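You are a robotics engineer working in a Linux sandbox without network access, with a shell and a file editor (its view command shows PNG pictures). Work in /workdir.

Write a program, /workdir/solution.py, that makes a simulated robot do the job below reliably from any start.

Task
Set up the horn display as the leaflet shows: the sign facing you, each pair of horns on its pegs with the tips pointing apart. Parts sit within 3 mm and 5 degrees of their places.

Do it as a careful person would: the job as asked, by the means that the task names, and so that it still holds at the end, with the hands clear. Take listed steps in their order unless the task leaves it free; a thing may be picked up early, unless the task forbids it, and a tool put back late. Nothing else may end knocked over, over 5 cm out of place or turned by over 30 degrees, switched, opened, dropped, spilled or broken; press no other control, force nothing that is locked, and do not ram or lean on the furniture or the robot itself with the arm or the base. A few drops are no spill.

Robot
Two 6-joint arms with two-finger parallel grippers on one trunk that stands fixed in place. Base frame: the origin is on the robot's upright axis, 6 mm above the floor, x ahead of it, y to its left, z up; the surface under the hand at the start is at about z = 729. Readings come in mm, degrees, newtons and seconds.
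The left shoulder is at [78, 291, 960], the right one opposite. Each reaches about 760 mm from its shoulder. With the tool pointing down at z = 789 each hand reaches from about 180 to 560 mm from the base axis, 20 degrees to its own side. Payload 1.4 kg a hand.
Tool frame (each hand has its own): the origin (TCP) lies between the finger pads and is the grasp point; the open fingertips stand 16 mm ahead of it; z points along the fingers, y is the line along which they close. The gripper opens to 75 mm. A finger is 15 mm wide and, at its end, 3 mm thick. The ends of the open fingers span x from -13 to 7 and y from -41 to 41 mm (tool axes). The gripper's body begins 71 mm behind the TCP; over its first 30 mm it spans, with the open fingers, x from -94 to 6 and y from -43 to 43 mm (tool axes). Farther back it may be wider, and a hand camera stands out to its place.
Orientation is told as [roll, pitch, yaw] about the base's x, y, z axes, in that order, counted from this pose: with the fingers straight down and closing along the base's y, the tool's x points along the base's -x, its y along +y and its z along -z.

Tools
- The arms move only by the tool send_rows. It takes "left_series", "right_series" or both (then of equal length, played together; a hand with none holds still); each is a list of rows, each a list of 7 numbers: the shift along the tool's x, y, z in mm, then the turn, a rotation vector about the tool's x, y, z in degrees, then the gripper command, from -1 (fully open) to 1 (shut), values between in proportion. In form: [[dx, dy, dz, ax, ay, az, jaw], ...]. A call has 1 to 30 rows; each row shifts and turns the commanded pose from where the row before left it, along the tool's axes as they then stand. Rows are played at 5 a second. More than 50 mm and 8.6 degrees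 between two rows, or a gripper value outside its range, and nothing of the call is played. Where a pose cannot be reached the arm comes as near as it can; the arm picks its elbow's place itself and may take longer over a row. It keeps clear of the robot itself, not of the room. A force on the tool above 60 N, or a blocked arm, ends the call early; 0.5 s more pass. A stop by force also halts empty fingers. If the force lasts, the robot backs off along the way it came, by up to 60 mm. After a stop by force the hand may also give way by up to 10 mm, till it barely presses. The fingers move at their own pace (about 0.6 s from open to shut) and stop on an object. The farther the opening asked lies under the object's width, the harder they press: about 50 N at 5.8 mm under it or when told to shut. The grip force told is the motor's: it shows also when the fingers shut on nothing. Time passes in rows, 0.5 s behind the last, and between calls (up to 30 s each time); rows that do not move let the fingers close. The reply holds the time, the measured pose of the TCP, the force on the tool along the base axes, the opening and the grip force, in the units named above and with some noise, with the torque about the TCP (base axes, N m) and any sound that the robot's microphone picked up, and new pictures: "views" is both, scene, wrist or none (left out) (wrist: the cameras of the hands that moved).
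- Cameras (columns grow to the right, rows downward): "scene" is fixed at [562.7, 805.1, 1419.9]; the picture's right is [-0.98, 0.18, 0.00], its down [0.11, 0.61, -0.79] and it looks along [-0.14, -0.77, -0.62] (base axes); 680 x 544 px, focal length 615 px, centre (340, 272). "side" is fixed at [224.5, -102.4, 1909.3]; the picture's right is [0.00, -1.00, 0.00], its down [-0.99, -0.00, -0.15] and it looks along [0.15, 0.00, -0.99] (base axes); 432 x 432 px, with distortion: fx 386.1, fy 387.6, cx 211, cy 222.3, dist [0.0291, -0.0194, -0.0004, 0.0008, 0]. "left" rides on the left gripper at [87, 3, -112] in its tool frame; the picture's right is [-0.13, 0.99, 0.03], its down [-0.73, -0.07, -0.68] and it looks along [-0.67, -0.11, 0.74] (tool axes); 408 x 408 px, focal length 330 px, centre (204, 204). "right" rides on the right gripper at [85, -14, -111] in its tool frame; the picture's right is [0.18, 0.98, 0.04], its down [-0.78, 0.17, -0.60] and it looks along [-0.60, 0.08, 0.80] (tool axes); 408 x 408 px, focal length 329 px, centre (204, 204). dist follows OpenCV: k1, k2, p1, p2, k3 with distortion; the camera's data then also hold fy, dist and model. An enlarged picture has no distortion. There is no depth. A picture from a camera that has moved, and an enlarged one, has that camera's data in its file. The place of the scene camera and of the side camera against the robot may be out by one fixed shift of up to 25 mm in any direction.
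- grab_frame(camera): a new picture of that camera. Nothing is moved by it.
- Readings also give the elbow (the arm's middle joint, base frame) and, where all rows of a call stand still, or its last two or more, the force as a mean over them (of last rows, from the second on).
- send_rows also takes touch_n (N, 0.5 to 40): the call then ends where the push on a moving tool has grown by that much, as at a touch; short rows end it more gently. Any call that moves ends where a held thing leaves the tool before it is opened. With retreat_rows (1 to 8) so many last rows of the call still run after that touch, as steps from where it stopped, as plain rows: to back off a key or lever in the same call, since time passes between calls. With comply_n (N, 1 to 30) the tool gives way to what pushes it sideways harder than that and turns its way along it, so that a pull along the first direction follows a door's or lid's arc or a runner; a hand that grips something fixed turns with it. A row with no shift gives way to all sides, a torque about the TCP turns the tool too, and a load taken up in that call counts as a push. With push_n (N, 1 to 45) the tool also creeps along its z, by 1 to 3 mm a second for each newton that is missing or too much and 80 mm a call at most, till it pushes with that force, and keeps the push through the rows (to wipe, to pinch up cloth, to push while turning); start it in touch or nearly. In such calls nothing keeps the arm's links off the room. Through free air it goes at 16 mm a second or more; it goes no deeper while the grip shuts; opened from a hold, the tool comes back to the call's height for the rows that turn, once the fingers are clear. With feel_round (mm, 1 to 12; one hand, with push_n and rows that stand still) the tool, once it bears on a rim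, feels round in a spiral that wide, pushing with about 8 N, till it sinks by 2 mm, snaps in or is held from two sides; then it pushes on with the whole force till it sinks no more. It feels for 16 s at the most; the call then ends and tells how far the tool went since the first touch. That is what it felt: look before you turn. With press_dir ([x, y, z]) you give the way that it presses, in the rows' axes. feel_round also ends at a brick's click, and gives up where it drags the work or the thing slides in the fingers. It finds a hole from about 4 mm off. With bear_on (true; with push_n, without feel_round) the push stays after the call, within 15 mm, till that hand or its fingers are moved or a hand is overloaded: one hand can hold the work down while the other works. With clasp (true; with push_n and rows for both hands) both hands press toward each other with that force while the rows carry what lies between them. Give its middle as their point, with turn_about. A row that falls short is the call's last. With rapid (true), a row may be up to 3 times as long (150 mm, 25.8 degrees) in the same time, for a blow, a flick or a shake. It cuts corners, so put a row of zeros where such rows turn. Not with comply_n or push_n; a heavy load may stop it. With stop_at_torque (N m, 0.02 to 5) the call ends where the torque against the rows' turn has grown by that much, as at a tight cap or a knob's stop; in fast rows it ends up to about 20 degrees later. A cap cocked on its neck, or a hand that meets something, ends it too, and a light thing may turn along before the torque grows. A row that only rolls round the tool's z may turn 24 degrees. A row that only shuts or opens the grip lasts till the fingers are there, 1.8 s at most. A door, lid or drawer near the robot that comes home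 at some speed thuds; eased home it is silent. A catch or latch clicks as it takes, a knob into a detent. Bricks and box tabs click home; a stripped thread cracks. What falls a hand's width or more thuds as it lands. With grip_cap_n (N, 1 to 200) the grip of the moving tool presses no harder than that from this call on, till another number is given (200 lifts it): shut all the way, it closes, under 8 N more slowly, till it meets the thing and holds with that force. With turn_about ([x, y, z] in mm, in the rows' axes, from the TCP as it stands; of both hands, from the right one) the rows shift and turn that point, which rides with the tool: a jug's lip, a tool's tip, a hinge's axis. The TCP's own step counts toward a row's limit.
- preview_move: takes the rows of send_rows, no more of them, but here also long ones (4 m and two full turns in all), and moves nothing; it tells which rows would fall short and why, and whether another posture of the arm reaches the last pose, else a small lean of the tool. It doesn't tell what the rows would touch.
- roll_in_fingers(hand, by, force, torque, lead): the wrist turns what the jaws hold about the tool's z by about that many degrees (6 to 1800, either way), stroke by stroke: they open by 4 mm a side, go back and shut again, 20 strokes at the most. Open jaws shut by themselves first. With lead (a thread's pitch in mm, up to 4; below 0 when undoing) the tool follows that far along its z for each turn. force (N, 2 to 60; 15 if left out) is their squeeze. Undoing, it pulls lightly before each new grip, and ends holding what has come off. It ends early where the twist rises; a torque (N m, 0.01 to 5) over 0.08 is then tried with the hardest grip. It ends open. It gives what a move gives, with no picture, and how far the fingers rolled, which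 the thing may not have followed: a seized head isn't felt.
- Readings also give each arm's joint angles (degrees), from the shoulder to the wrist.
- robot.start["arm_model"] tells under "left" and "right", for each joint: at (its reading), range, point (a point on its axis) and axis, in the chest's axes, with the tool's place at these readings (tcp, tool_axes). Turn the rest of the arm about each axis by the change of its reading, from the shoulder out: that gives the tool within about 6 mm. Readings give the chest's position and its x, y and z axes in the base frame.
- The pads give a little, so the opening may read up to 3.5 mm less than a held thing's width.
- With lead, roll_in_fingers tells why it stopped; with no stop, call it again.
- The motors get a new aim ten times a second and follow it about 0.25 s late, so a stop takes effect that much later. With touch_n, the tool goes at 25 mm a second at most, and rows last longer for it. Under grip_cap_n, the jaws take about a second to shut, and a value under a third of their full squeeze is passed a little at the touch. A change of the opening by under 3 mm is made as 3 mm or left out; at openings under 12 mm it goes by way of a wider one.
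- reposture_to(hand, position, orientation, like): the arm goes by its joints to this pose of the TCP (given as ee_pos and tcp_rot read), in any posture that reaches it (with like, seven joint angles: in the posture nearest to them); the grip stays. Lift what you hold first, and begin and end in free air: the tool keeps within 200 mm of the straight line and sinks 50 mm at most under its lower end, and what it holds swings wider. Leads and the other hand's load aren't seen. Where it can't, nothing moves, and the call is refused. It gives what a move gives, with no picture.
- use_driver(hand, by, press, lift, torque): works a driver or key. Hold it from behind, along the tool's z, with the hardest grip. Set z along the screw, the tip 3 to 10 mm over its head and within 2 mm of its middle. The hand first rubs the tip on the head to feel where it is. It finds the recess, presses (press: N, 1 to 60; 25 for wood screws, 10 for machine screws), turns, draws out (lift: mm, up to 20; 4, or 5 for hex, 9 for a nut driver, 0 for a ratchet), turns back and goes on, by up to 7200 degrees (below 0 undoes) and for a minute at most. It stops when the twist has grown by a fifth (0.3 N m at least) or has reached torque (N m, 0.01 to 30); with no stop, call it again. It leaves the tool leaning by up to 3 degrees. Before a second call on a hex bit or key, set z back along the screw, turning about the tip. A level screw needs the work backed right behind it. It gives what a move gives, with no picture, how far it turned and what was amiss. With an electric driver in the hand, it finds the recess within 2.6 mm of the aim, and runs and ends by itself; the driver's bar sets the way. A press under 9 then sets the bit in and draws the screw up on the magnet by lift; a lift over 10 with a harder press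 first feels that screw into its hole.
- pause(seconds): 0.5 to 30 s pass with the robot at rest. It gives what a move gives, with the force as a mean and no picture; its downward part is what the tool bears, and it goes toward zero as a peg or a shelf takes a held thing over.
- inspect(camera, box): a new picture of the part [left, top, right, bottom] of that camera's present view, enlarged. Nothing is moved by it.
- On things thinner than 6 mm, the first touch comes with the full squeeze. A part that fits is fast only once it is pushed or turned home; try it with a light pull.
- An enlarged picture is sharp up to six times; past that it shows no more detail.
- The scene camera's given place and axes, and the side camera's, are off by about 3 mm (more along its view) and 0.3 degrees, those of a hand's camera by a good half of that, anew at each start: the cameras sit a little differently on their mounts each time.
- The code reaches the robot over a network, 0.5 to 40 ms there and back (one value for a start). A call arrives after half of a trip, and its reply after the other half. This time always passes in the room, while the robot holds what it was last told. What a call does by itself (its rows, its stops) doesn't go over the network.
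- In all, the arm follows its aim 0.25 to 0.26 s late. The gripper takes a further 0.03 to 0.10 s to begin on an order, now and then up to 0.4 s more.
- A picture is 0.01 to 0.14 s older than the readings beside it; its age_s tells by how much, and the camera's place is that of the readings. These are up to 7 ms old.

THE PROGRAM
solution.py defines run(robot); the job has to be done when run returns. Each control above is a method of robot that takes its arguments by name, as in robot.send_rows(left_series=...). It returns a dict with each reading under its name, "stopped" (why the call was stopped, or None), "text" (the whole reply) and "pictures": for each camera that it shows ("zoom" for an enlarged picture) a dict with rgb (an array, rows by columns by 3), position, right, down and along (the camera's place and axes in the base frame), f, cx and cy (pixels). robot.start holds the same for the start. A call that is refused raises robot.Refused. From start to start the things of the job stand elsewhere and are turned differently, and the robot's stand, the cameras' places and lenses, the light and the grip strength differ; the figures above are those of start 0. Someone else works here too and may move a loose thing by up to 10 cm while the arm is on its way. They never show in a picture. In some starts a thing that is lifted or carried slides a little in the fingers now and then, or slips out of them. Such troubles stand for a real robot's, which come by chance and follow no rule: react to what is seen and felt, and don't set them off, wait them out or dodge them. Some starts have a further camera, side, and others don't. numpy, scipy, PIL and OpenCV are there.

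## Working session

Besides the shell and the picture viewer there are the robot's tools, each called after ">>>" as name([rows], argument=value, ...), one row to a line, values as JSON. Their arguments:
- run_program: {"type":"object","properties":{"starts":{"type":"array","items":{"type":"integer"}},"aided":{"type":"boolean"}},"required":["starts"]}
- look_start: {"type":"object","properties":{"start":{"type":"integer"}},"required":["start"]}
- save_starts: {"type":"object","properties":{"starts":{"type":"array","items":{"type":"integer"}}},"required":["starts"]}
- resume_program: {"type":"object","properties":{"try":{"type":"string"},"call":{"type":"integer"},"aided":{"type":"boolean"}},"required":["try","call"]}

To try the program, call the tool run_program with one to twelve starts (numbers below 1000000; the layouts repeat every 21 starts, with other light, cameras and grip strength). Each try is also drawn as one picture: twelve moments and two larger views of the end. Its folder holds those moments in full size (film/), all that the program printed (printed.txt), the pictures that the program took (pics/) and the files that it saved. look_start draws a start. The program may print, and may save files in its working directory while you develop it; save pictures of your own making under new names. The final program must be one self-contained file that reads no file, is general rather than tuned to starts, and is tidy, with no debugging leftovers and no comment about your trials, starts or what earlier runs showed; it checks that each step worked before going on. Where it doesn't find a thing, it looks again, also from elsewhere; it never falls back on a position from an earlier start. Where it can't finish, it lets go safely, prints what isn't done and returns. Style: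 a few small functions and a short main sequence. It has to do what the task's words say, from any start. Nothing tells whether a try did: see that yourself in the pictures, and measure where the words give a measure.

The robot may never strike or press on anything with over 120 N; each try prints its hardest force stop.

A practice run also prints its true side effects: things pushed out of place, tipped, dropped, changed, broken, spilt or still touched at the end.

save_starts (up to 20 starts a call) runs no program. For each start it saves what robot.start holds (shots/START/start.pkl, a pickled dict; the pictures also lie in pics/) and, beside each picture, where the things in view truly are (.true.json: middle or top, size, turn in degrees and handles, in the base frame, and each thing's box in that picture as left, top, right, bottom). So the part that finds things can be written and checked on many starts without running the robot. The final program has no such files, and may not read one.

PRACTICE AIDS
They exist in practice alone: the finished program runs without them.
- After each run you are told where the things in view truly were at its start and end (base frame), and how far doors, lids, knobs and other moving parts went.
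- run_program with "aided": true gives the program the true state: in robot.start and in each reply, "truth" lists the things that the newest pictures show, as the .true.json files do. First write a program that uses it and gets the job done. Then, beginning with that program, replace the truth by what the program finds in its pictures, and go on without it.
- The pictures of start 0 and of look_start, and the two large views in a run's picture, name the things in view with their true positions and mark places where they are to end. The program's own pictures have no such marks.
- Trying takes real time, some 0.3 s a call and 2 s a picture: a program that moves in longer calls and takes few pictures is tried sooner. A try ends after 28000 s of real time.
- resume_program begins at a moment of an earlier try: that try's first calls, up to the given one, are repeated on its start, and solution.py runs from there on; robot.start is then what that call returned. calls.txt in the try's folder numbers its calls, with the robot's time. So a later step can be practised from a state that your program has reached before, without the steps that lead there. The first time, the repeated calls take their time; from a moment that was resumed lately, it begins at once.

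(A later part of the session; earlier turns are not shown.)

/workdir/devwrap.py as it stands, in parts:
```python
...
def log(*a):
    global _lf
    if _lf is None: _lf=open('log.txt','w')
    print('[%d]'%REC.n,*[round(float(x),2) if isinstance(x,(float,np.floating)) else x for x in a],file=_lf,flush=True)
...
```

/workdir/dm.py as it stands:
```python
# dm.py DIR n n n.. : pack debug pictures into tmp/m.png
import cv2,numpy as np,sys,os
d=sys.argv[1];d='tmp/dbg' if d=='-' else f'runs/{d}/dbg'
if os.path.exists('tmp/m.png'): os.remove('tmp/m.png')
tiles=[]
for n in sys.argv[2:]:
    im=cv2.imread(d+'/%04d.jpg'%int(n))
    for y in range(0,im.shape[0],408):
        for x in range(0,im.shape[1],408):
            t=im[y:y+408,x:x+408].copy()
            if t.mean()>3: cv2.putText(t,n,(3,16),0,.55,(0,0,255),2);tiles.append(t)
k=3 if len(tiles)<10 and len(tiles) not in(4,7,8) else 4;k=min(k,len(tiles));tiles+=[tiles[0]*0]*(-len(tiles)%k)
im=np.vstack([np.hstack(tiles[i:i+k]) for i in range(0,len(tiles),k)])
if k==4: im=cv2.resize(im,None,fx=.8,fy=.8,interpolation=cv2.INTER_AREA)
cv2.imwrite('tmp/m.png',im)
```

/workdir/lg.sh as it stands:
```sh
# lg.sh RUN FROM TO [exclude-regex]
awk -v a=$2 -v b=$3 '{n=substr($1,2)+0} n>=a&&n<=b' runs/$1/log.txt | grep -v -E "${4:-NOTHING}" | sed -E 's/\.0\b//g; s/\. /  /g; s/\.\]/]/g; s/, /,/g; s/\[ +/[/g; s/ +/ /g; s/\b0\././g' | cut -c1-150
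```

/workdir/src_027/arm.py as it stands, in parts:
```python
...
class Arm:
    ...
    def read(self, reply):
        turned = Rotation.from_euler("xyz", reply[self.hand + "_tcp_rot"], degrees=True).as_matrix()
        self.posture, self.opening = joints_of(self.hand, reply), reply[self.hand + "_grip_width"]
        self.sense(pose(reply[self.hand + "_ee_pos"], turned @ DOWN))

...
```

```bash
cd /workdir && cat src/plan.py
```

```text
# ---------------------------------------------------------------- choosing grips
# A grip: the tool's pose on the part, how the open hand stands aside from that pose,
# how the part is tilted when it is put down, the width held, and a cost.
GRIP = np.dtype([*((name, float, (4, 4)) for name in ("pose", "aside", "tilt")), ("width", float), ("cost", float)])
SPARE = {"side": 26, "sign": 24, "shelf": 10, "horn": 11}
HOVER = {"side": (0, 0, 32), "sign": (0, 0, 46), "shelf": (-10, 0, 30), "horn": (0, 0, 26)}
MOUTH = {"side": -TENON_DEPTH, "sign": 0.0, "shelf": -SHELF_THICK, "horn": 0.0}
LEANS = {"shelf": {0: 0, 2: 0.5, 4: 1.1, 6: 2, 8: 3.7, 10: 6.7}, "sign": {2: 0, 5: 0.5, 8: 1.3, 10: 2.5, 12: 4.5, 14: 7, 16: 11}}
STAND_OFF, SIGN_ENTRY = 50.0, 22.0
Move = collections.namedtuple("Move", "cost how arm grip target next_grip", defaults=[None] * 5)
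NO_MOVE = Move(np.inf)


def cheapest(moves):
    return min([NO_MOVE, *moves], key=lambda move: move.cost)


def dearer(move, extra):
    return move._replace(cost=move.cost + extra)


def grip_list(poses, widths, costs):
    return np.rec.fromarrays([poses, *[np.broadcast_to(np.eye(4), np.shape(poses))] * 2, widths, costs], GRIP)


def joined(lists):
    return np.concatenate(lists).view(np.recarray)


def grips_at(spots, turns, pitches, depth):
    """Grips on spots (x, y, z, width, cost) so far ahead of the tool's origin, pitched about the jaws' line."""
    spots, R = np.array(spots, float), (turns[:, None] @ rot(np.outer(pitches, Y)) @ DOWN).reshape(-1, 3, 3)
    T = pose(spots[:, None, :3], R) @ pose(-depth * Z)
    return grip_list(T.reshape(-1, 4, 4), *np.repeat(spots[:, 3:], len(R), 0).T)


def horn_grips(cell, height, fan, depth):
    """Grips all round a horn at some height, square to its bend."""
    (centre, lower), (radius, _) = horn_line(np.array([height, height - 7]) / HORN_HEIGHT)
    bend = rot(np.degrees(np.arctan2(centre[0] - lower[0], 7)) * Y)
    spot = (*centre * cell.scale, 2 * radius * cell.scale, (height / 20) ** 2 + ((depth - 7) / 4) ** 2)
    grips, rings = grips_at([spot], bend @ rot(np.outer(range(6, 360, 12), Z)), range(-fan, fan + 1, 6), depth), cell.shape("horn").rings
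    x, _, z = apply(inv(grips.pose), rings[:, :3]).T
    covered = (z < 16) & (z - 20 < x) & (x < FINGER_FRONT)
    grips.width = np.maximum(grips.width, 2 * (rings[:, 3:4] * covered).max(0))
    return grips[grips.width < spot[3] + 4.5]


@functools.lru_cache(maxsize=None)
def all_grips(cell, arm, kind, pinches=False):
    """The grips that fit a kind of part, cheaper where they hold it better; pinches are with the fingertips."""
    k, fan = np.array([cell.scale] * 4 + [1]), range(-114, 115, 6)
    along_x, along_y, along_z = rot([90 * Z, -90 * Z]), rot([0 * Z, 180 * Z]), rot([90 * X, -90 * X])
    if kind == "side":
        faces = [(x, 0, z, SIDE_THICK, (x / 45) ** 2) for x, z in (
            (-40, 18), (-15, 20), (0, 40), (0, 62), (20, 40), (20, 62), (45, 30), (45, 60), (52, 85), (52, 108))]
        sets = [grips_at(faces * k, along_y, fan, 4),
                grips_at([(NOTCH_X, 0, z, 27, 2.5) for z in (96, 112)] * k, along_x, fan, 12)]
    elif kind == "sign":
        faces = [(0, y, z, SIGN_THICK, (y / 70) ** 2 + 0.3 * (z > 60)) for y in range(-132, 133, 12) for z in (30, 46, 56, 63)]
        sets = [grips_at(faces * k, along_x, fan, 4)]
    elif kind == "shelf":
        edges = [(0, y, z, SHELF_WIDTH, (y / 50) ** 2) for y in range(-105, 106, 15) for z in (-4, -2)]
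        faces = [(-17, y, -SHELF_THICK / 2, SHELF_THICK, (y / 70) ** 2 + 0.5) for y in range(-80, 81, 20)]
        front = grips_at(faces * k, along_z, range(-140, -39, 10), 4)
        sets = [front, grip_list(turn(180 * Z) @ front.pose, front.width, front.cost)]
        for lean in (0, -4, 4):
            sets.append(grips_at(edges * k, along_x, range(-60, 61, 5 if lean == 0 else 15), 9))
            sets[-1].aside = pose(9 * Z, rot(lean * sets[-1].pose[:, 1, :3])) @ pose(-9 * Z)
            sets[-1].cost += abs(lean) / 8
    else:
        sets = [horn_grips(cell, height, 120, 7) for height in (12, 17, 24, 31)]
        sets += [horn_grips(cell, height, 156, depth) for height in (8, 18, 29, 42) for depth in (11, 14, 17) if pinches]
    grips, part = joined(sets), [Frame(np.eye(4), cell.shape(kind))]
    for level, gap in ((-15, 1), (-62, 6)):
        grips = grips[clearance(carried(grips.pose, arm.opened(grips.width)[:, arm.hand_balls[:, 2] < level]), part) > gap]
    return grips


def leaning(kind, grips, sense):
    """Each grip with the board leaning by each of the small angles at which it still goes home."""
    (angles, costs), pivot = np.tile(np.transpose(list(LEANS[kind].items())), len(grips)), MOUTH[kind] * Z
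    grips = np.repeat(grips, len(LEANS[kind]))
    if len(grips):
        grips.tilt = pose(pivot, rot(np.outer(sense * angles, Y))) @ pose(-pivot)
        grips.cost += costs
    return grips


def standable(arm, grips):
    """The grips with which a horn can be stood up, at worst tipped so little that it rights itself."""
    if not len(grips):
        return grips
    tips, grips = np.arange(0, 22, 3), grips.copy()
    axes = unit(np.cross(grips.pose[:, :3, 2], -Z))
    tipped = pose(np.multiply.outer(HORN_GIRTH[0] * np.sin(np.radians(tips)), Z)[:, None],
                  rot(np.multiply.outer(tips, axes).reshape(-1, 3)).reshape(len(tips), -1, 3, 3))
    balls = arm.opened(grips.width)
    gaps = np.array([(apply(T @ grips.pose, balls[..., :3])[..., 2] - balls[..., 3]).min(-1) for T in tipped])
    choice = ((tips[:, None] / 10) ** 2 + 6 * np.exp(-gaps / 2)).argmin(0), np.arange(len(grips))
    grips.tilt, grips.cost = tipped[choice], grips.cost + (tips[choice[0]] / 10) ** 2
    return grips[gaps[choice] > 1]


def rate(cell, arm, thing, poses, grips, stations=5):
    """The cost of having the thing in each grip at each pose.

    It is high where joints or fingers have little room, and where a step has failed before.
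    The arm has to reach so many stations: hovering, halfway down, there, and twice backed off.
    """
    T, lift = poses[:, None] @ (grips.tilt @ grips.pose), HOVER[thing.kind][2] * Z
    body = arm.hand_balls[arm.hand_balls[:, 3] > 15]
    floors = np.minimum(cell.grounded(poses[:, :3, 3])[:, 2:], cell.mat.world[2, 3])
    above = (T[..., 2, :3] @ body[:, :3].T + T[..., 2, 3:] - body[:, 3]).min(-1) > floors - 1
    room = np.zeros(above.shape)
    room[above] = arm.reach(pose(lift) @ T[above])[1]
    costs, at = np.where(room > 1, grips.cost + 12 / np.maximum(room, 1), np.inf), np.nonzero(room > 1)
    if stations > 1 and len(at[0]):
        shut, opened = T[at], T[at] @ grips.aside[at[1]]
        postures, rooms = arm.reach(np.array([pose(lift) @ shut, pose(lift / 2) @ shut]
                                             + [opened @ pose(-back * STAND_OFF * Z) for back in (0, 0.4, 1)]))
        room = rooms[:stations].min(0)
        obstacles = cell.obstacles(thing) + cell.other(arm).parts(cell.other(arm).rest)
        gaps = np.where(room > 1, 12.0, -9)
        for station in (2, 0, 1, 3, 4):
            live = gaps > -1
            if live.any():
                balls = arm.balls(postures[station, live], grips.width[at[1][live]] + SPARE[thing.kind] * (station > 1))
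                gaps[live] = np.minimum(gaps[live], arm.gaps(postures[station, live], balls, obstacles, 12).min(1))
        cramped = 12 / np.maximum(room, 1) + 6 * np.exp(-np.maximum(gaps, -1) / 2) + (rooms.min(0) < 1)
        tried = sum(np.exp(-(((T[at] - mishap) * [2, 2, 2, 0.01]) ** 2).sum((1, 2))) for mishap in cell.mishaps)
        costs[at] = np.where(gaps > -1, grips.cost[at[1]] + cramped + tried, np.inf)
    return costs


def usable(cell, arm, thing, T, grips, stations=5):
    """The grips that work on the thing at a pose, with the cost of that added."""
    grips = grips.copy()
    if len(grips):
        grips.cost = rate(cell, arm, thing, T[None], grips, stations)[0]
    return grips[np.isfinite(grips.cost)]


def ways_to_take(cell, arm, thing):
    """The grips that work on a loose thing. Beside a lying horn, the lower finger opens less than the upper."""
    grips = joined([all_grips(cell, arm, thing.kind, not upright(thing)), *cell.last_grips.get(thing, [])])
    if thing.kind == "horn" and not upright(thing):
        slopes = (thing.T @ grips.pose)[:, 2, 1]
        grips.aside = pose(np.outer(np.clip(1.6 * slopes, -0.85, 0.85) * SPARE["horn"] / 2, Y))
    return usable(cell, arm, thing, thing.T, grips)


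def mounting(cell, arm, thing, T, grips):
    """The grips with which the thing can be put in its place."""
    if thing.kind == "sign":
        grips, T = usable(cell, arm, thing, T @ turn(-SIGN_ENTRY * Y), grips, 3), pose(-8 * Z) @ T
    if thing.kind in LEANS:
        return usable(cell, arm, thing, T, leaning(thing.kind, grips, -np.sign(T[0, 0])), 3)
    return usable(cell, arm, thing, T, grips)


def some(cell, grips, count=50):
    """A varied choice among the cheaper grips."""
    return grips[np.argsort(grips.cost - 0.8 * cell.random.gumbel(size=len(grips)))[:count]]


def crowding(gaps):
    return np.where(gaps > 12, 600 / (gaps ** 2 + 1), np.inf)


def plan_hand_over(cell, thing, giver, first, taker, second):
    """The cheapest way to pass the thing from hand to hand in the air."""
    first, second, random, best = some(cell, first), some(cell, second), cell.random, NO_MOVE
    if not (len(first) and len(second)):
        return best
    spare, backs = SPARE[thing.kind], pose(np.outer((0, -STAND_OFF), Z))[:, None]
    hands = carried(second.pose @ backs, taker.opened(second.width + spare))
    pairs = np.array([crowding(clearance(hands, giver.hand_parts(grip.pose, grip.width + spare), 60).min(0)) for grip in first])
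    R = rot(random.normal(0, 35, (900, 3))) @ rot(np.outer(random.uniform(0, 360, 900), Z))
    poses = pose(random.uniform((280, -150, 950), (560, 150, 1150), (900, 3)), R) @ pose(-thing.shape.middle)
    poses = poses[clearance(carried(poses, thing.shape.balls), cell.obstacles(thing)) > 25]
    sides = (giver, first), (taker, second)
    hopes = [(giving[:, None] + pairs + taking).min() for giving, taking in zip(
        *(rate(cell, arm, thing, poses, grips, 1) for arm, grips in sides))]
    poses = poses[np.argsort(hopes)[:20]]
    for T, giving, taking in zip(poses, *(rate(cell, arm, thing, poses, grips) for arm, grips in sides)):
        balls = taker.balls(taker.reach(T @ second.pose @ backs)[0], second.width + spare)
        hopes = giving + (pairs + taking).min(1)
        for i in np.argsort(hopes)[:5]:
            if hopes[i] < best.cost:
                parts = giver.parts(giver.reach(T @ first.pose[i])[0], first.width[i] + spare)
                costs = giving[i] + taking + crowding(clearance(balls, parts, 60).min(0))
                best = cheapest([best, Move(costs.min(), "hand over", giver, first[i], T, second[costs.argmin()])])
    return best


def plan_board_regrip(cell, thing, entries, exits):
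    """Pass the board to the other hand: for good, or else to get it back in a better grip."""
    exits = [(arm, grip_list(grips.pose, grips.width, grips.cost)) for arm, grips in exits]
    best = cheapest(plan_hand_over(cell, thing, *entry, *exit) for entry in entries for exit in exits if entry[0] is not exit[0])
    for (arm, first), (last, second), _ in itertools.product(entries, exits, range(4)):
        if arm is last and len(first) and len(second) and best.cost > 8 + second.cost.min():
            helper = cell.other(arm)
            back = plan_hand_over(cell, thing, helper, all_grips(cell, helper, thing.kind), arm, second)
            if back.arm:
                between_grip = grip_list([back.grip.pose], [back.grip.width], [back.cost])
                best = cheapest([best, plan_hand_over(cell, thing, arm, first, helper, between_grip)])
    return best


def plan_set_down(cell, thing, giver, first, taker, second, stances):
    """The cheapest way to set the thing down in one of the stances and take it anew."""
    spots = cell.bare_spots[clearance(np.insert(cell.bare_spots + 15 * Z, 3, 0, 1)[:, None], cell.others(thing), 50) > 42]
    if not (len(spots) and len(first) and len(second)):
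        return NO_MOVE
    first, second = some(cell, first), some(cell, second)
    sides = (giver, first), (taker, grip_list(second.pose, second.width, second.cost))
    poses = pose(cell.random.choice(spots, 500)) @ cell.random.choice(spun(stances, range(0, 360, 10)), 500)
    poses = poses[clearance(carried(poses, thing.shape.balls), cell.others(thing) + cell.unknown) > 12]
    poses = poses[np.argsort(sum(rate(cell, arm, thing, poses, grips, 1).min(1) for arm, grips in sides))[:24]]
    return cheapest(Move(giving.min() + taking.min(), "set down", giver, first[giving.argmin()], T)
                    for T, giving, taking in zip(poses, *(rate(cell, arm, thing, poses, grips) for arm, grips in sides)))


def plan_horn_regrip(cell, horn, entries, exits):
    """Stand the horn where it can be taken to its peg; else anywhere; else lay it where it can be stood up."""
    best, entries = NO_MOVE, [(arm, grips) for arm, grips in entries if len(grips)]
    upright = [(arm, standable(arm, some(cell, all_grips(cell, arm, "horn"), 600))) for arm in cell.arms]
    anyhow = [option for option, (_, grips) in zip(upright, exits) if len(grips)]
    for extra, options in ((0, exits), (7, anyhow)):
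        for (giver, first), option in itertools.product(entries, options):
            if best.cost > extra + first.cost.min() + 3:
                move = plan_set_down(cell, horn, giver, standable(giver, first), *option, np.eye(4))
                best = cheapest([best, dearer(move, extra)])
    options = [(9, *option) for option in upright] + [(18, arm, all_grips(cell, arm, "horn")) for arm in cell.arms]
    for (extra, taker, second), (giver, first) in itertools.product(options, entries):
        if best.cost > extra + first.cost.min() + 5:
            second = second[second.pose[:, 2, 2] > -0.75]
            move = plan_set_down(cell, horn, giver, first, taker, second, pose(4 * Z) @ lying(horn.shape))
            best = cheapest([best, dearer(move, extra)])
    return best


def plan_nudge(cell, sign, goal):
    """How to push the sign, which stands in the notches but off to one side, with the back of a finger on its end."""
    side, moves = np.copysign(1, offset(goal, sign.T)[1]), []
    turns = spun(turn(np.outer((15, 30, 45), -side * X))[:, None] @ turn(np.outer((0, 180), Z)), (-40, -20, 0, 20, 40))
    spots = [(0, side * LENGTH / 2 * cell.scale, z, 0, z / 60) for z in (30, 42, 54)]
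    grips = grips_at(spots, turns[:, :3, :3], range(-90, 91, 15), 8)
    outward = side * grips.pose[:, 1, :3]
    grips.pose = grips.pose @ pose(np.outer(np.sign(outward[:, 1]) * SPARE["sign"] / 2, Y))
    grips.aside, grips.cost = pose(14 * outward), grips.cost + 3 * (1 - abs(outward[:, 1]))
    for arm in cell.arms:
        upper = arm.opened(SPARE["sign"])[arm.hand_balls[:, 2] < -15]
        free = usable(cell, arm, sign, sign.T, grips[clearance(carried(sign.T @ grips.pose, upper), [sign]) > 1])
        moves += [Move(grip.cost, "nudge", arm, grip, goal) for grip in free]
    return cheapest(moves)


def plan(cell, thing, goal):
    """The next move that brings a thing, loose or in a hand, toward its goal."""
    holders = [arm for arm in cell.arms if arm.held is thing]
    if holders:
        entries = [(arm, grip_list([inv(thing.T)], [arm.opening], [0])) for arm in holders]
    elif thing.kind == "sign" and (abs(offset(goal[0], thing.T)) < (4, 20, 14, 4, 4, 4)).all():
        return plan_nudge(cell, thing, goal[0])
    else:
        entries = [(arm, ways_to_take(cell, arm, thing)) for arm in cell.arms]
    best = cheapest(Move(grips.cost.min(), "mount", arm, grips[grips.cost.argmin()], T)
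                    for arm, first in entries for T in goal for grips in [mounting(cell, arm, thing, T, first)] if len(grips))
    best = dearer(best, sum(3 * arm.doubts ** 2 + 12 * (arm.opening < 19) for arm in holders if thing.kind == "horn"))
    if best.cost < 5 + 3 * len(holders):
        return best
    exits = [(arm, joined([mounting(cell, arm, thing, T, all_grips(cell, arm, thing.kind)) for T in goal])) for arm in cell.arms]
    regrip = plan_horn_regrip if thing.kind == "horn" else plan_board_regrip
    return cheapest([best, dearer(regrip(cell, thing, entries, exits), 1)])
```

```bash
cd /workdir && cat > tmp/a.py <<'E'
import re,glob,sys,numpy as np
num=lambda s:np.array([float(x) for x in re.findall(r'-?\d+\.?\d*',s)])
R=[]
for f in sorted(glob.glob('runs/027*/log.txt')):
    L=open(f).read().split('\n')
    for i,l in enumerate(L):
        if 'INJECTED' in l:
            nx=next((x for x in L[i:i+5] if 'look_for' in x),'');p=num(l)
            v=num(nx) if nx else None
            R.append((p[3],'%s/%d (%d %d %d) '%(f.split('start')[1][:-8],*p)+('held' if v is None else '%.2f d%d %s'%(v[2],np.hypot(*v[3:5]) if len(v)>4 else -1,'' if nx.split()[-1]==nx.split()[-2] else nx.split()[-2][:3]+'>'+nx.split()[-1][:3]))))
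print(' | '.join(r for _,r in sorted(R)))
E
python - < tmp/a.py; grep -h "look_for 20" runs/027*/log.txt | awk '{printf "%s%s ", $4, ($NF==$(NF-1)?"":"!"$(NF-1)">"$NF)}'
```

```text
63/971 (-66 -432 -4) held | 64/656 (-24 320 -1) held | 86/778 (-37 -435 -1) 0.58 d60 red>whi | 84/701 (-114 347 3) held | 98/1549 (-145 227 8) 0.82 d17  | 91/812 (-105 -338 8) 0.73 d12  | 64/856 (31 264 10) 0.80 d21 bla>whi | 95/1192 (67 250 13) 0.86 d14  | 91/791 (-50 -204 26) held | 83/1059 (-109 -275 30) held | 84/1147 (-127 -234 53) 0.81 d21  | 101/1534 (-115 208 57) 0.81 d5  | 76/1285 (-120 352 58) 0.85 d15  | 63/1951 (-172 449 58) 0.84 d64  | 69/1118 (39 -335 64) 0.85 d19  | 91/679 (-131 274 76) 0.76 d66  | 101/1410 (-162 178 79) 0.77 d117  | 95/1159 (-73 316 86) 0.73 d34  | 101/1659 (-118 210 94) 0.79 d79  | 79/1110 (-89 214 94) 0.72 d104  | 69/789 (19 -191 100) 0.80 d101 blu>whi | 79/1140 (-84 396 105) 0.71 d128  | 98/846 (-45 265 105) 0.78 d103  | 98/1047 (-13 -159 108) 0.74 d45  | 95/1885 (-104 -158 109) 0.72 d48  | 79/1012 (-17 -24 111) 0.79 d100 gre>whi | 86/1076 (-32 -70 120) 0.49 d83 gre>whi | 79/1173 (-94 153 129) 0.77 d128  | 84/1317 (-13 -300 132) 0.84 d8  | 98/1214 (-41 -37 132) 0.76 d110  | 63/1219 (-103 -106 139) 0.80 d66  | 83/702 (-52 -196 142) 0.72 d16  | 63/1849 (-157 434 143) 0.80 d145 gol>whi | 91/646 (-127 -223 146) 0.72 d35  | 64/821 (36 199 146) 0.72 d52  | 76/945 (-18 -69 148) 0.83 d180  | 86/963 (-72 118 157) 0.69 d30  | 84/1010 (29 -47 174) 0.67 d50 red>whi | 69/864 (-40 -62 180) 0.75 d34 blu>whi | 86/998 (-190 313 187) 0.85 d109  | 95/839 (-13 -42 203) 0.47 d101 red>whi | 76/733 (9 -41 239) 0.77 d120  | 101/596 (-28 -495 243) 0.42 d252 bla>whi | 64/1322 (-147 -144 256) 0.41 d165 gol>whi
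0.81 0.82 0.84 0.82 0.72 0.84 0.79 0.71!red>white 0.78 0.84 0.83 0.75 0.8 0.79 0.81 0.84 0.82 0.8 0.79 0.82 0.84 0.8 0.81 0.84 0.8 0.84 0.84 0.79 0.82 0.75 0.82 0.76 0.82 0.81 0.78 0.79 0.38 0.75 0.8 0.76 0.83 0.73 0.8 0.8 0.54 0.74 0.6 0.82 0.74 0.83 0.68 0.82 0.3!green>white 0.75 0.81 0.82 0.78 0.82 0.83 0.8 0.72 0.8 0.81 0.82!green>white 0.79 0.83 0.82 0.81 0.82 
```

```bash
cd /workdir && for r in 84 69 79; do n=$(grep -E "TROUBLE the (side|horn) did not" runs/027_start$r/log.txt | head -1 | tr -d '[' | cut -d']' -f1); echo "== $r $n"; bash lg.sh 027_start$r $((n-95)) $((n+25)) "ease|settle|off|rub|righted" | grep -E "PLUNGED|SHORT|==|TROUBLE|grip" | sed 's/drift.*//' | cut -c1-110; done; grep -h SHORT runs/027*/log.txt | awk '$4>4.5{printf "%s %s, ", $3,$4}'
```

```text
== 84 396
[320] PLUNGED 0 [-1.7 -2 11.2 -1.7 -2.2 11.3] rim 14.9 push [.6 -.8 .4] 
[329] PLUNGED 1 [-2.3 -.2 12.7 -2.3 -.2 12.8] rim 14.9 push [-.3 .7 2.3] 
[338] PLUNGED 2 [-2 -.4 12.3 -2 -.5 12.5] rim 14.9 push [.2 -.9 2.1] 
[341] SHORT side 12.04
[356] PLUNGED 3 [-1.2 2.4 15.2 -1.1 2.5 15.4] rim 14.9 push [4.7 1.1 4.9] 
[370] PLUNGED 4 [-2.5 -.8 12.1 -2.4 -.6 12.2] rim 14.9 push [7.3 .7 4.7] 
[384] PLUNGED 5 [-6.2 .6 11.5 -6.3 .4 10.8] rim 14.9 push [1.1 -.9 4.4] 
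[395] PLUNGED 6 [-11.2 -3.3 11.3 -11.2 -3.1 9 ] rim 14.9 push [-1.7 -1 2.7] 
[396] TROUBLE the side did not go into its joints
[404] == mount 1.21 right side [51.8 .2 114.5] [5.9 0 -8.1] [0 0 0]
== 69 1707
[1614] == mount 1.87 right horn gold [-2.1 -4.2 23.2] [3.8 6 -7 ] [0 0 0]
[1625] grip 27.8 30.47 [-.6 -.8 -.1 .3 -.2 -.3] F[.1,-.4,.3] g27.8/18 lag[-0 -5.9 -2.9]
[1645] PLUNGED 0 [0 -.2 12.8 0 -.2 12.8] rim 11.31 push [5.3 -2.1 4.4] 
[1654] PLUNGED 1 [.2 -.1 12.7 .2 -.1 12.7] rim 11.31 push [4.8 -2.4 4.7] 
[1664] PLUNGED 2 [1.2 1 12.5 1.2 1 12.5] rim 11.31 push [4.4 -2.8 4.9] 
[1674] PLUNGED 3 [-.6 .7 12.4 -.6 .7 12.4] rim 11.31 push [2.5 -1.9 4.6] 
[1687] PLUNGED 4 [1.4 -1.4 12.4 1.4 -1.4 12.4] rim 11.31 push [4.5 -2.3 4.7] 
[1695] PLUNGED 5 [-3.2 1.9 8.5 -3.2 1.9 8.5] rim 11.31 push [-.1 .5 1.5] 
[1706] PLUNGED 6 [-.3 -1.7 12.3 -.3 -1.7 12.3] rim 11.31 push [3.4 -2.6 4.8] 
[1707] TROUBLE the horn did not go into its joints
[1715] == mount 2.42 right horn gold [-9.3 -11.6 17.8] [4.9 6.6 -5.7] [0 0 0]
[1731] PLUNGED 0 [.2 -.6 5.5 .2 -.6 5.5] rim 11.31 push [1.8 .5 1.3] 
== 79 1654
[1571] PLUNGED 0 [-1.7 1.5 7.9 -1.7 1.5 7.9] rim 11.3 push [.2 -.2 1.6] 
[1575] SHORT horn 6.18
[1587] PLUNGED 1 [-1.1 .3 5.9 -1.1 .3 5.9] rim 11.3 push [-.3 1.6 4.1] 
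[1599] PLUNGED 2 [-.1 -1 5.9 -.1 -1 5.9] rim 11.3 push [5.1 .1 4.7] 
[1614] PLUNGED 3 [-1 -.2 5.8 -1 -.2 5.8] rim 11.3 push [2.1 2.4 4.6] 
[1627] PLUNGED 4 [-.2 -1.4 6.4 -.2 -1.4 6.4] rim 11.3 push [2 -.4 4.8] 
[1641] PLUNGED 5 [1.2 .3 7.5 1.2 .3 7.5] rim 11.3 push [4.3 -1.2 5.1] 
[1653] PLUNGED 6 [-.7 -0 8.3 -.7 -0 8.3] rim 11.3 push [1.6 .3 4.9] 
[1654] TROUBLE the horn did not go into its joints
[1662] == set down 3.93 left horn gold [-2.4 2.9 22.6] [1.4 -2.1 -9.7] [2.5 1.7 0 ]
horn 6.18, sign 5.64, side 12.04, sign 6.5, horn 5.82, horn 4.62, shelf 7.19, shelf 8.16, 
```

```bash
cd /workdir && bash lg.sh 027_start84 295 345 "settle|righted" | sed 's/drift.*//' | cut -c1-130; bash lg.sh 027_start84 404 430 "settle|righted|ease" | sed 's/drift.*//' | cut -c1-130; python dm.py 027_start84 320 338
```

```text
[300] meas side [1.57] [[.79,790]] seat [.6 -.2 -.6 .1 0 .2] piv [.7 .1 .2]
[300] == mount .37 right side [52.6 .2 115.4] [5 0 -8.6] [0 0 0]
[307] meas side [1.58] [[.81,525]] seat [.1 -0 -.1 -0 .1 .1] piv [.2 -.5 -.5]
[308] sight 2 0
[311] meas side [1.51,1.6,1.5] [[.82,517],[.88,84]] seat [-0 -.1 0 -0 .1 .1] piv [-1.3 .6 -2.4]
[311] off [-1.5 3.3 29.8 .5 .9 -.6]
[312] ease [-.2 -.9 -5 ] push [-1.1 -.3 -2.7] [2,.1,.4]
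[313] ease [-.5 -1.7 -10.1] push [-1.3 .2 -1.2] [2.6,-.6,0]
[315] meas side [1.54,1.54,1.48] [[.79,372],[.82,57]] seat [-.1 0 0 -0 -.1 0 ] piv [-1.4 -5.3 -3.4]
[315] off [-2.4 -6 14.2 -.2 .3 -.2]
[318] rub? [-1.9 -1 10.9 -2 -1.1 11.1] push [.5 -.7 .6] [1.6,-.4,2]
[320] meas side [1.57,1.58,1.55] [[.81,353],[.77,57]] seat [0 -0 -0 0 -0 0] piv [.3 -.9 .5]
[320] off [-1.4 -2.3 11.2 -.2 -.1 -.2]
[320] PLUNGED 0 [-1.7 -2 11.2 -1.7 -2.2 11.3] rim 14.9 push [.6 -.8 .4] 
[322] ease [1.8 2.2 3 ] push [0 -.9 0 ] [-.3,.3,.2]
[324] meas side [1.62,1.62,1.54] [[.83,385],[.86,52]] seat [.1 -0 -0 -0 .1 0 ] piv [.3 2.2 .8]
[324] off [.6 1.6 20.2 .5 -.3 .5]
[327] rub? [-2.7 .5 12.2 -2.7 .6 12.5] push [-.3 .7 2.1] [1.4,-.5,3.6]
[329] meas side [1.57,1.59,1.55] [[.82,357],[.82,55]] seat [-.1 0 -0 -0 -.1 0 ] piv [.4 -.9 .2]
[329] off [-2.3 -.5 12.7 -.1 -.1 0 ]
[329] PLUNGED 1 [-2.3 -.2 12.7 -2.3 -.2 12.8] rim 14.9 push [-.3 .7 2.3] 
[331] ease [3 -.5 2.4] push [.5 .4 1.3] [-2.1,.4,.3]
[333] meas side [1.56,1.58,1.52] [[.81,385],[.86,53]] seat [0 0 0 0 -0 -0] piv [-.5 .3 -0 ]
[333] off [.1 .5 20.5 .1 -.1 .1]
[336] rub? [-1.9 -.3 12.2 -1.9 -.4 12.3] push [.3 -.7 1.9] [2.5,-.8,3.6]
[338] meas side [1.58,1.56,1.54] [[.81,357],[.78,54]] seat [-.1 -0 -0 0 -.1 0 ] piv [-.2 -.1 -0 ]
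[338] off [-1.9 -.7 12.4 .1 -.2 -.1]
[338] PLUNGED 2 [-2 -.4 12.3 -2 -.5 12.5] rim 14.9 push [.2 -.9 2.1] 
[340] ease [0 0 -6.7] push [1.3 .1 4.9] [0,.2,9.9]
[341] SHORT side 12.04
[344] ease [.5 .7 2.7] push [1 -.6 .4] [-2,.1,-.2]
[404] follow_base .63 [.5 .6 0 -.1 .4 -0 ] .74
[404] == mount 1.21 right side [51.8 .2 114.5] [5.9 0 -8.1] [0 0 0]
[409] meas side [1.57] [[.8,517]] seat [-.1 .1 .7 0 .4 -0 ] piv [-.1 .1 .2]
[410] sight 1 0
[410] KEEP IN SIGHT
[414] meas side [1.55,1.6,1.53] [[.81,634],[.86,124]] seat [.4 -0 -.3 0 .8 -0 ] piv [2.4 3.1 2.6]
[414] off [-1.5 4.8 33.5 -0 .1 .5]
[419] meas side [1.59,1.59,1.53] [[.81,647],[.9,81]] seat [.1 -0 0 -0 .3 -0 ] piv [.1 2.1 .1]
[419] off [-.3 2.9 18.7 .1 -0 -.2]
[421] rub? [-.6 -.5 10.6 -.6 -.5 11.4] push [2.1 -.4 1.1] [2.1,.3,.1]
[424] meas side [1.61,1.58,1.54] [[.82,586],[.81,69]] seat [0 -0 -0 0 0 0] piv [.1 -.1 -.4]
[424] off [-.8 -.6 10.9 -0 -.7 -0 ]
[424] PLUNGED 0 [-.7 -.5 10.5 -.7 -.5 11.3] rim 14.9 push [1.9 -.4 1.3] 
[427] SHORT side 1.02
```

View /workdir/tmp/m.png

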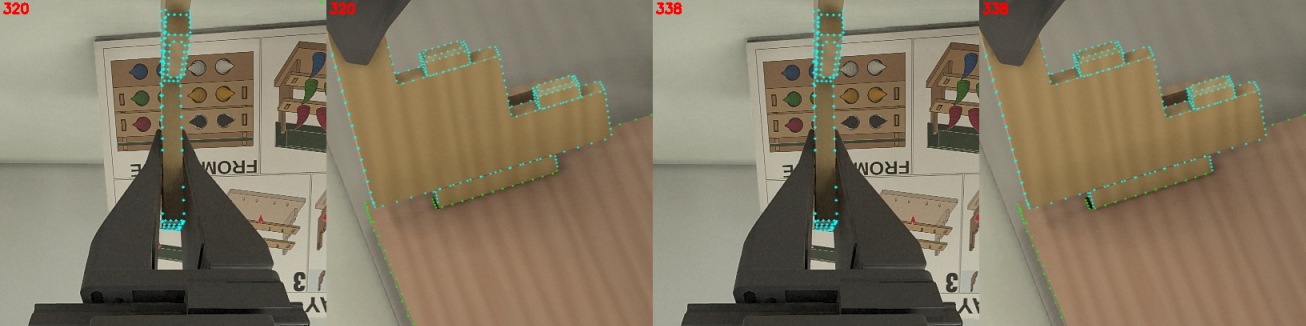

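```bash
cd /workdir; cat build.sh; wc -l src/*.py; ls runs | tail -5
```

```text
#!/bin/bash
# build.sh EXP.py : development build; build.sh alone : final build
cd /workdir
F=""; for m in head geom kin shapes vision hand arm cell calib survey plan watch act main; do [ -f src/$m.py ] && F="$F src/$m.py"; done
if [ -z "$1" ]; then cat $F > solution.py; else (echo "import os;os.environ.update(OPENBLAS_NUM_THREADS=str(1))"; cat $F; echo "_run=globals().get('run')"; cat devwrap.py "$@") > solution.py; fi
python -m py_compile solution.py && wc -l solution.py
   320 src/act.py
   177 src/arm.py
   144 src/calib.py
   178 src/cell.py
    67 src/geom.py
    58 src/hand.py
    12 src/head.py
    50 src/kin.py
   128 src/main.py
   277 src/plan.py
   254 src/shapes.py
   316 src/survey.py
   250 src/vision.py
   148 src/watch.py
  2379 total
027_start84
027_start86
027_start91
027_start95
027_start98
```

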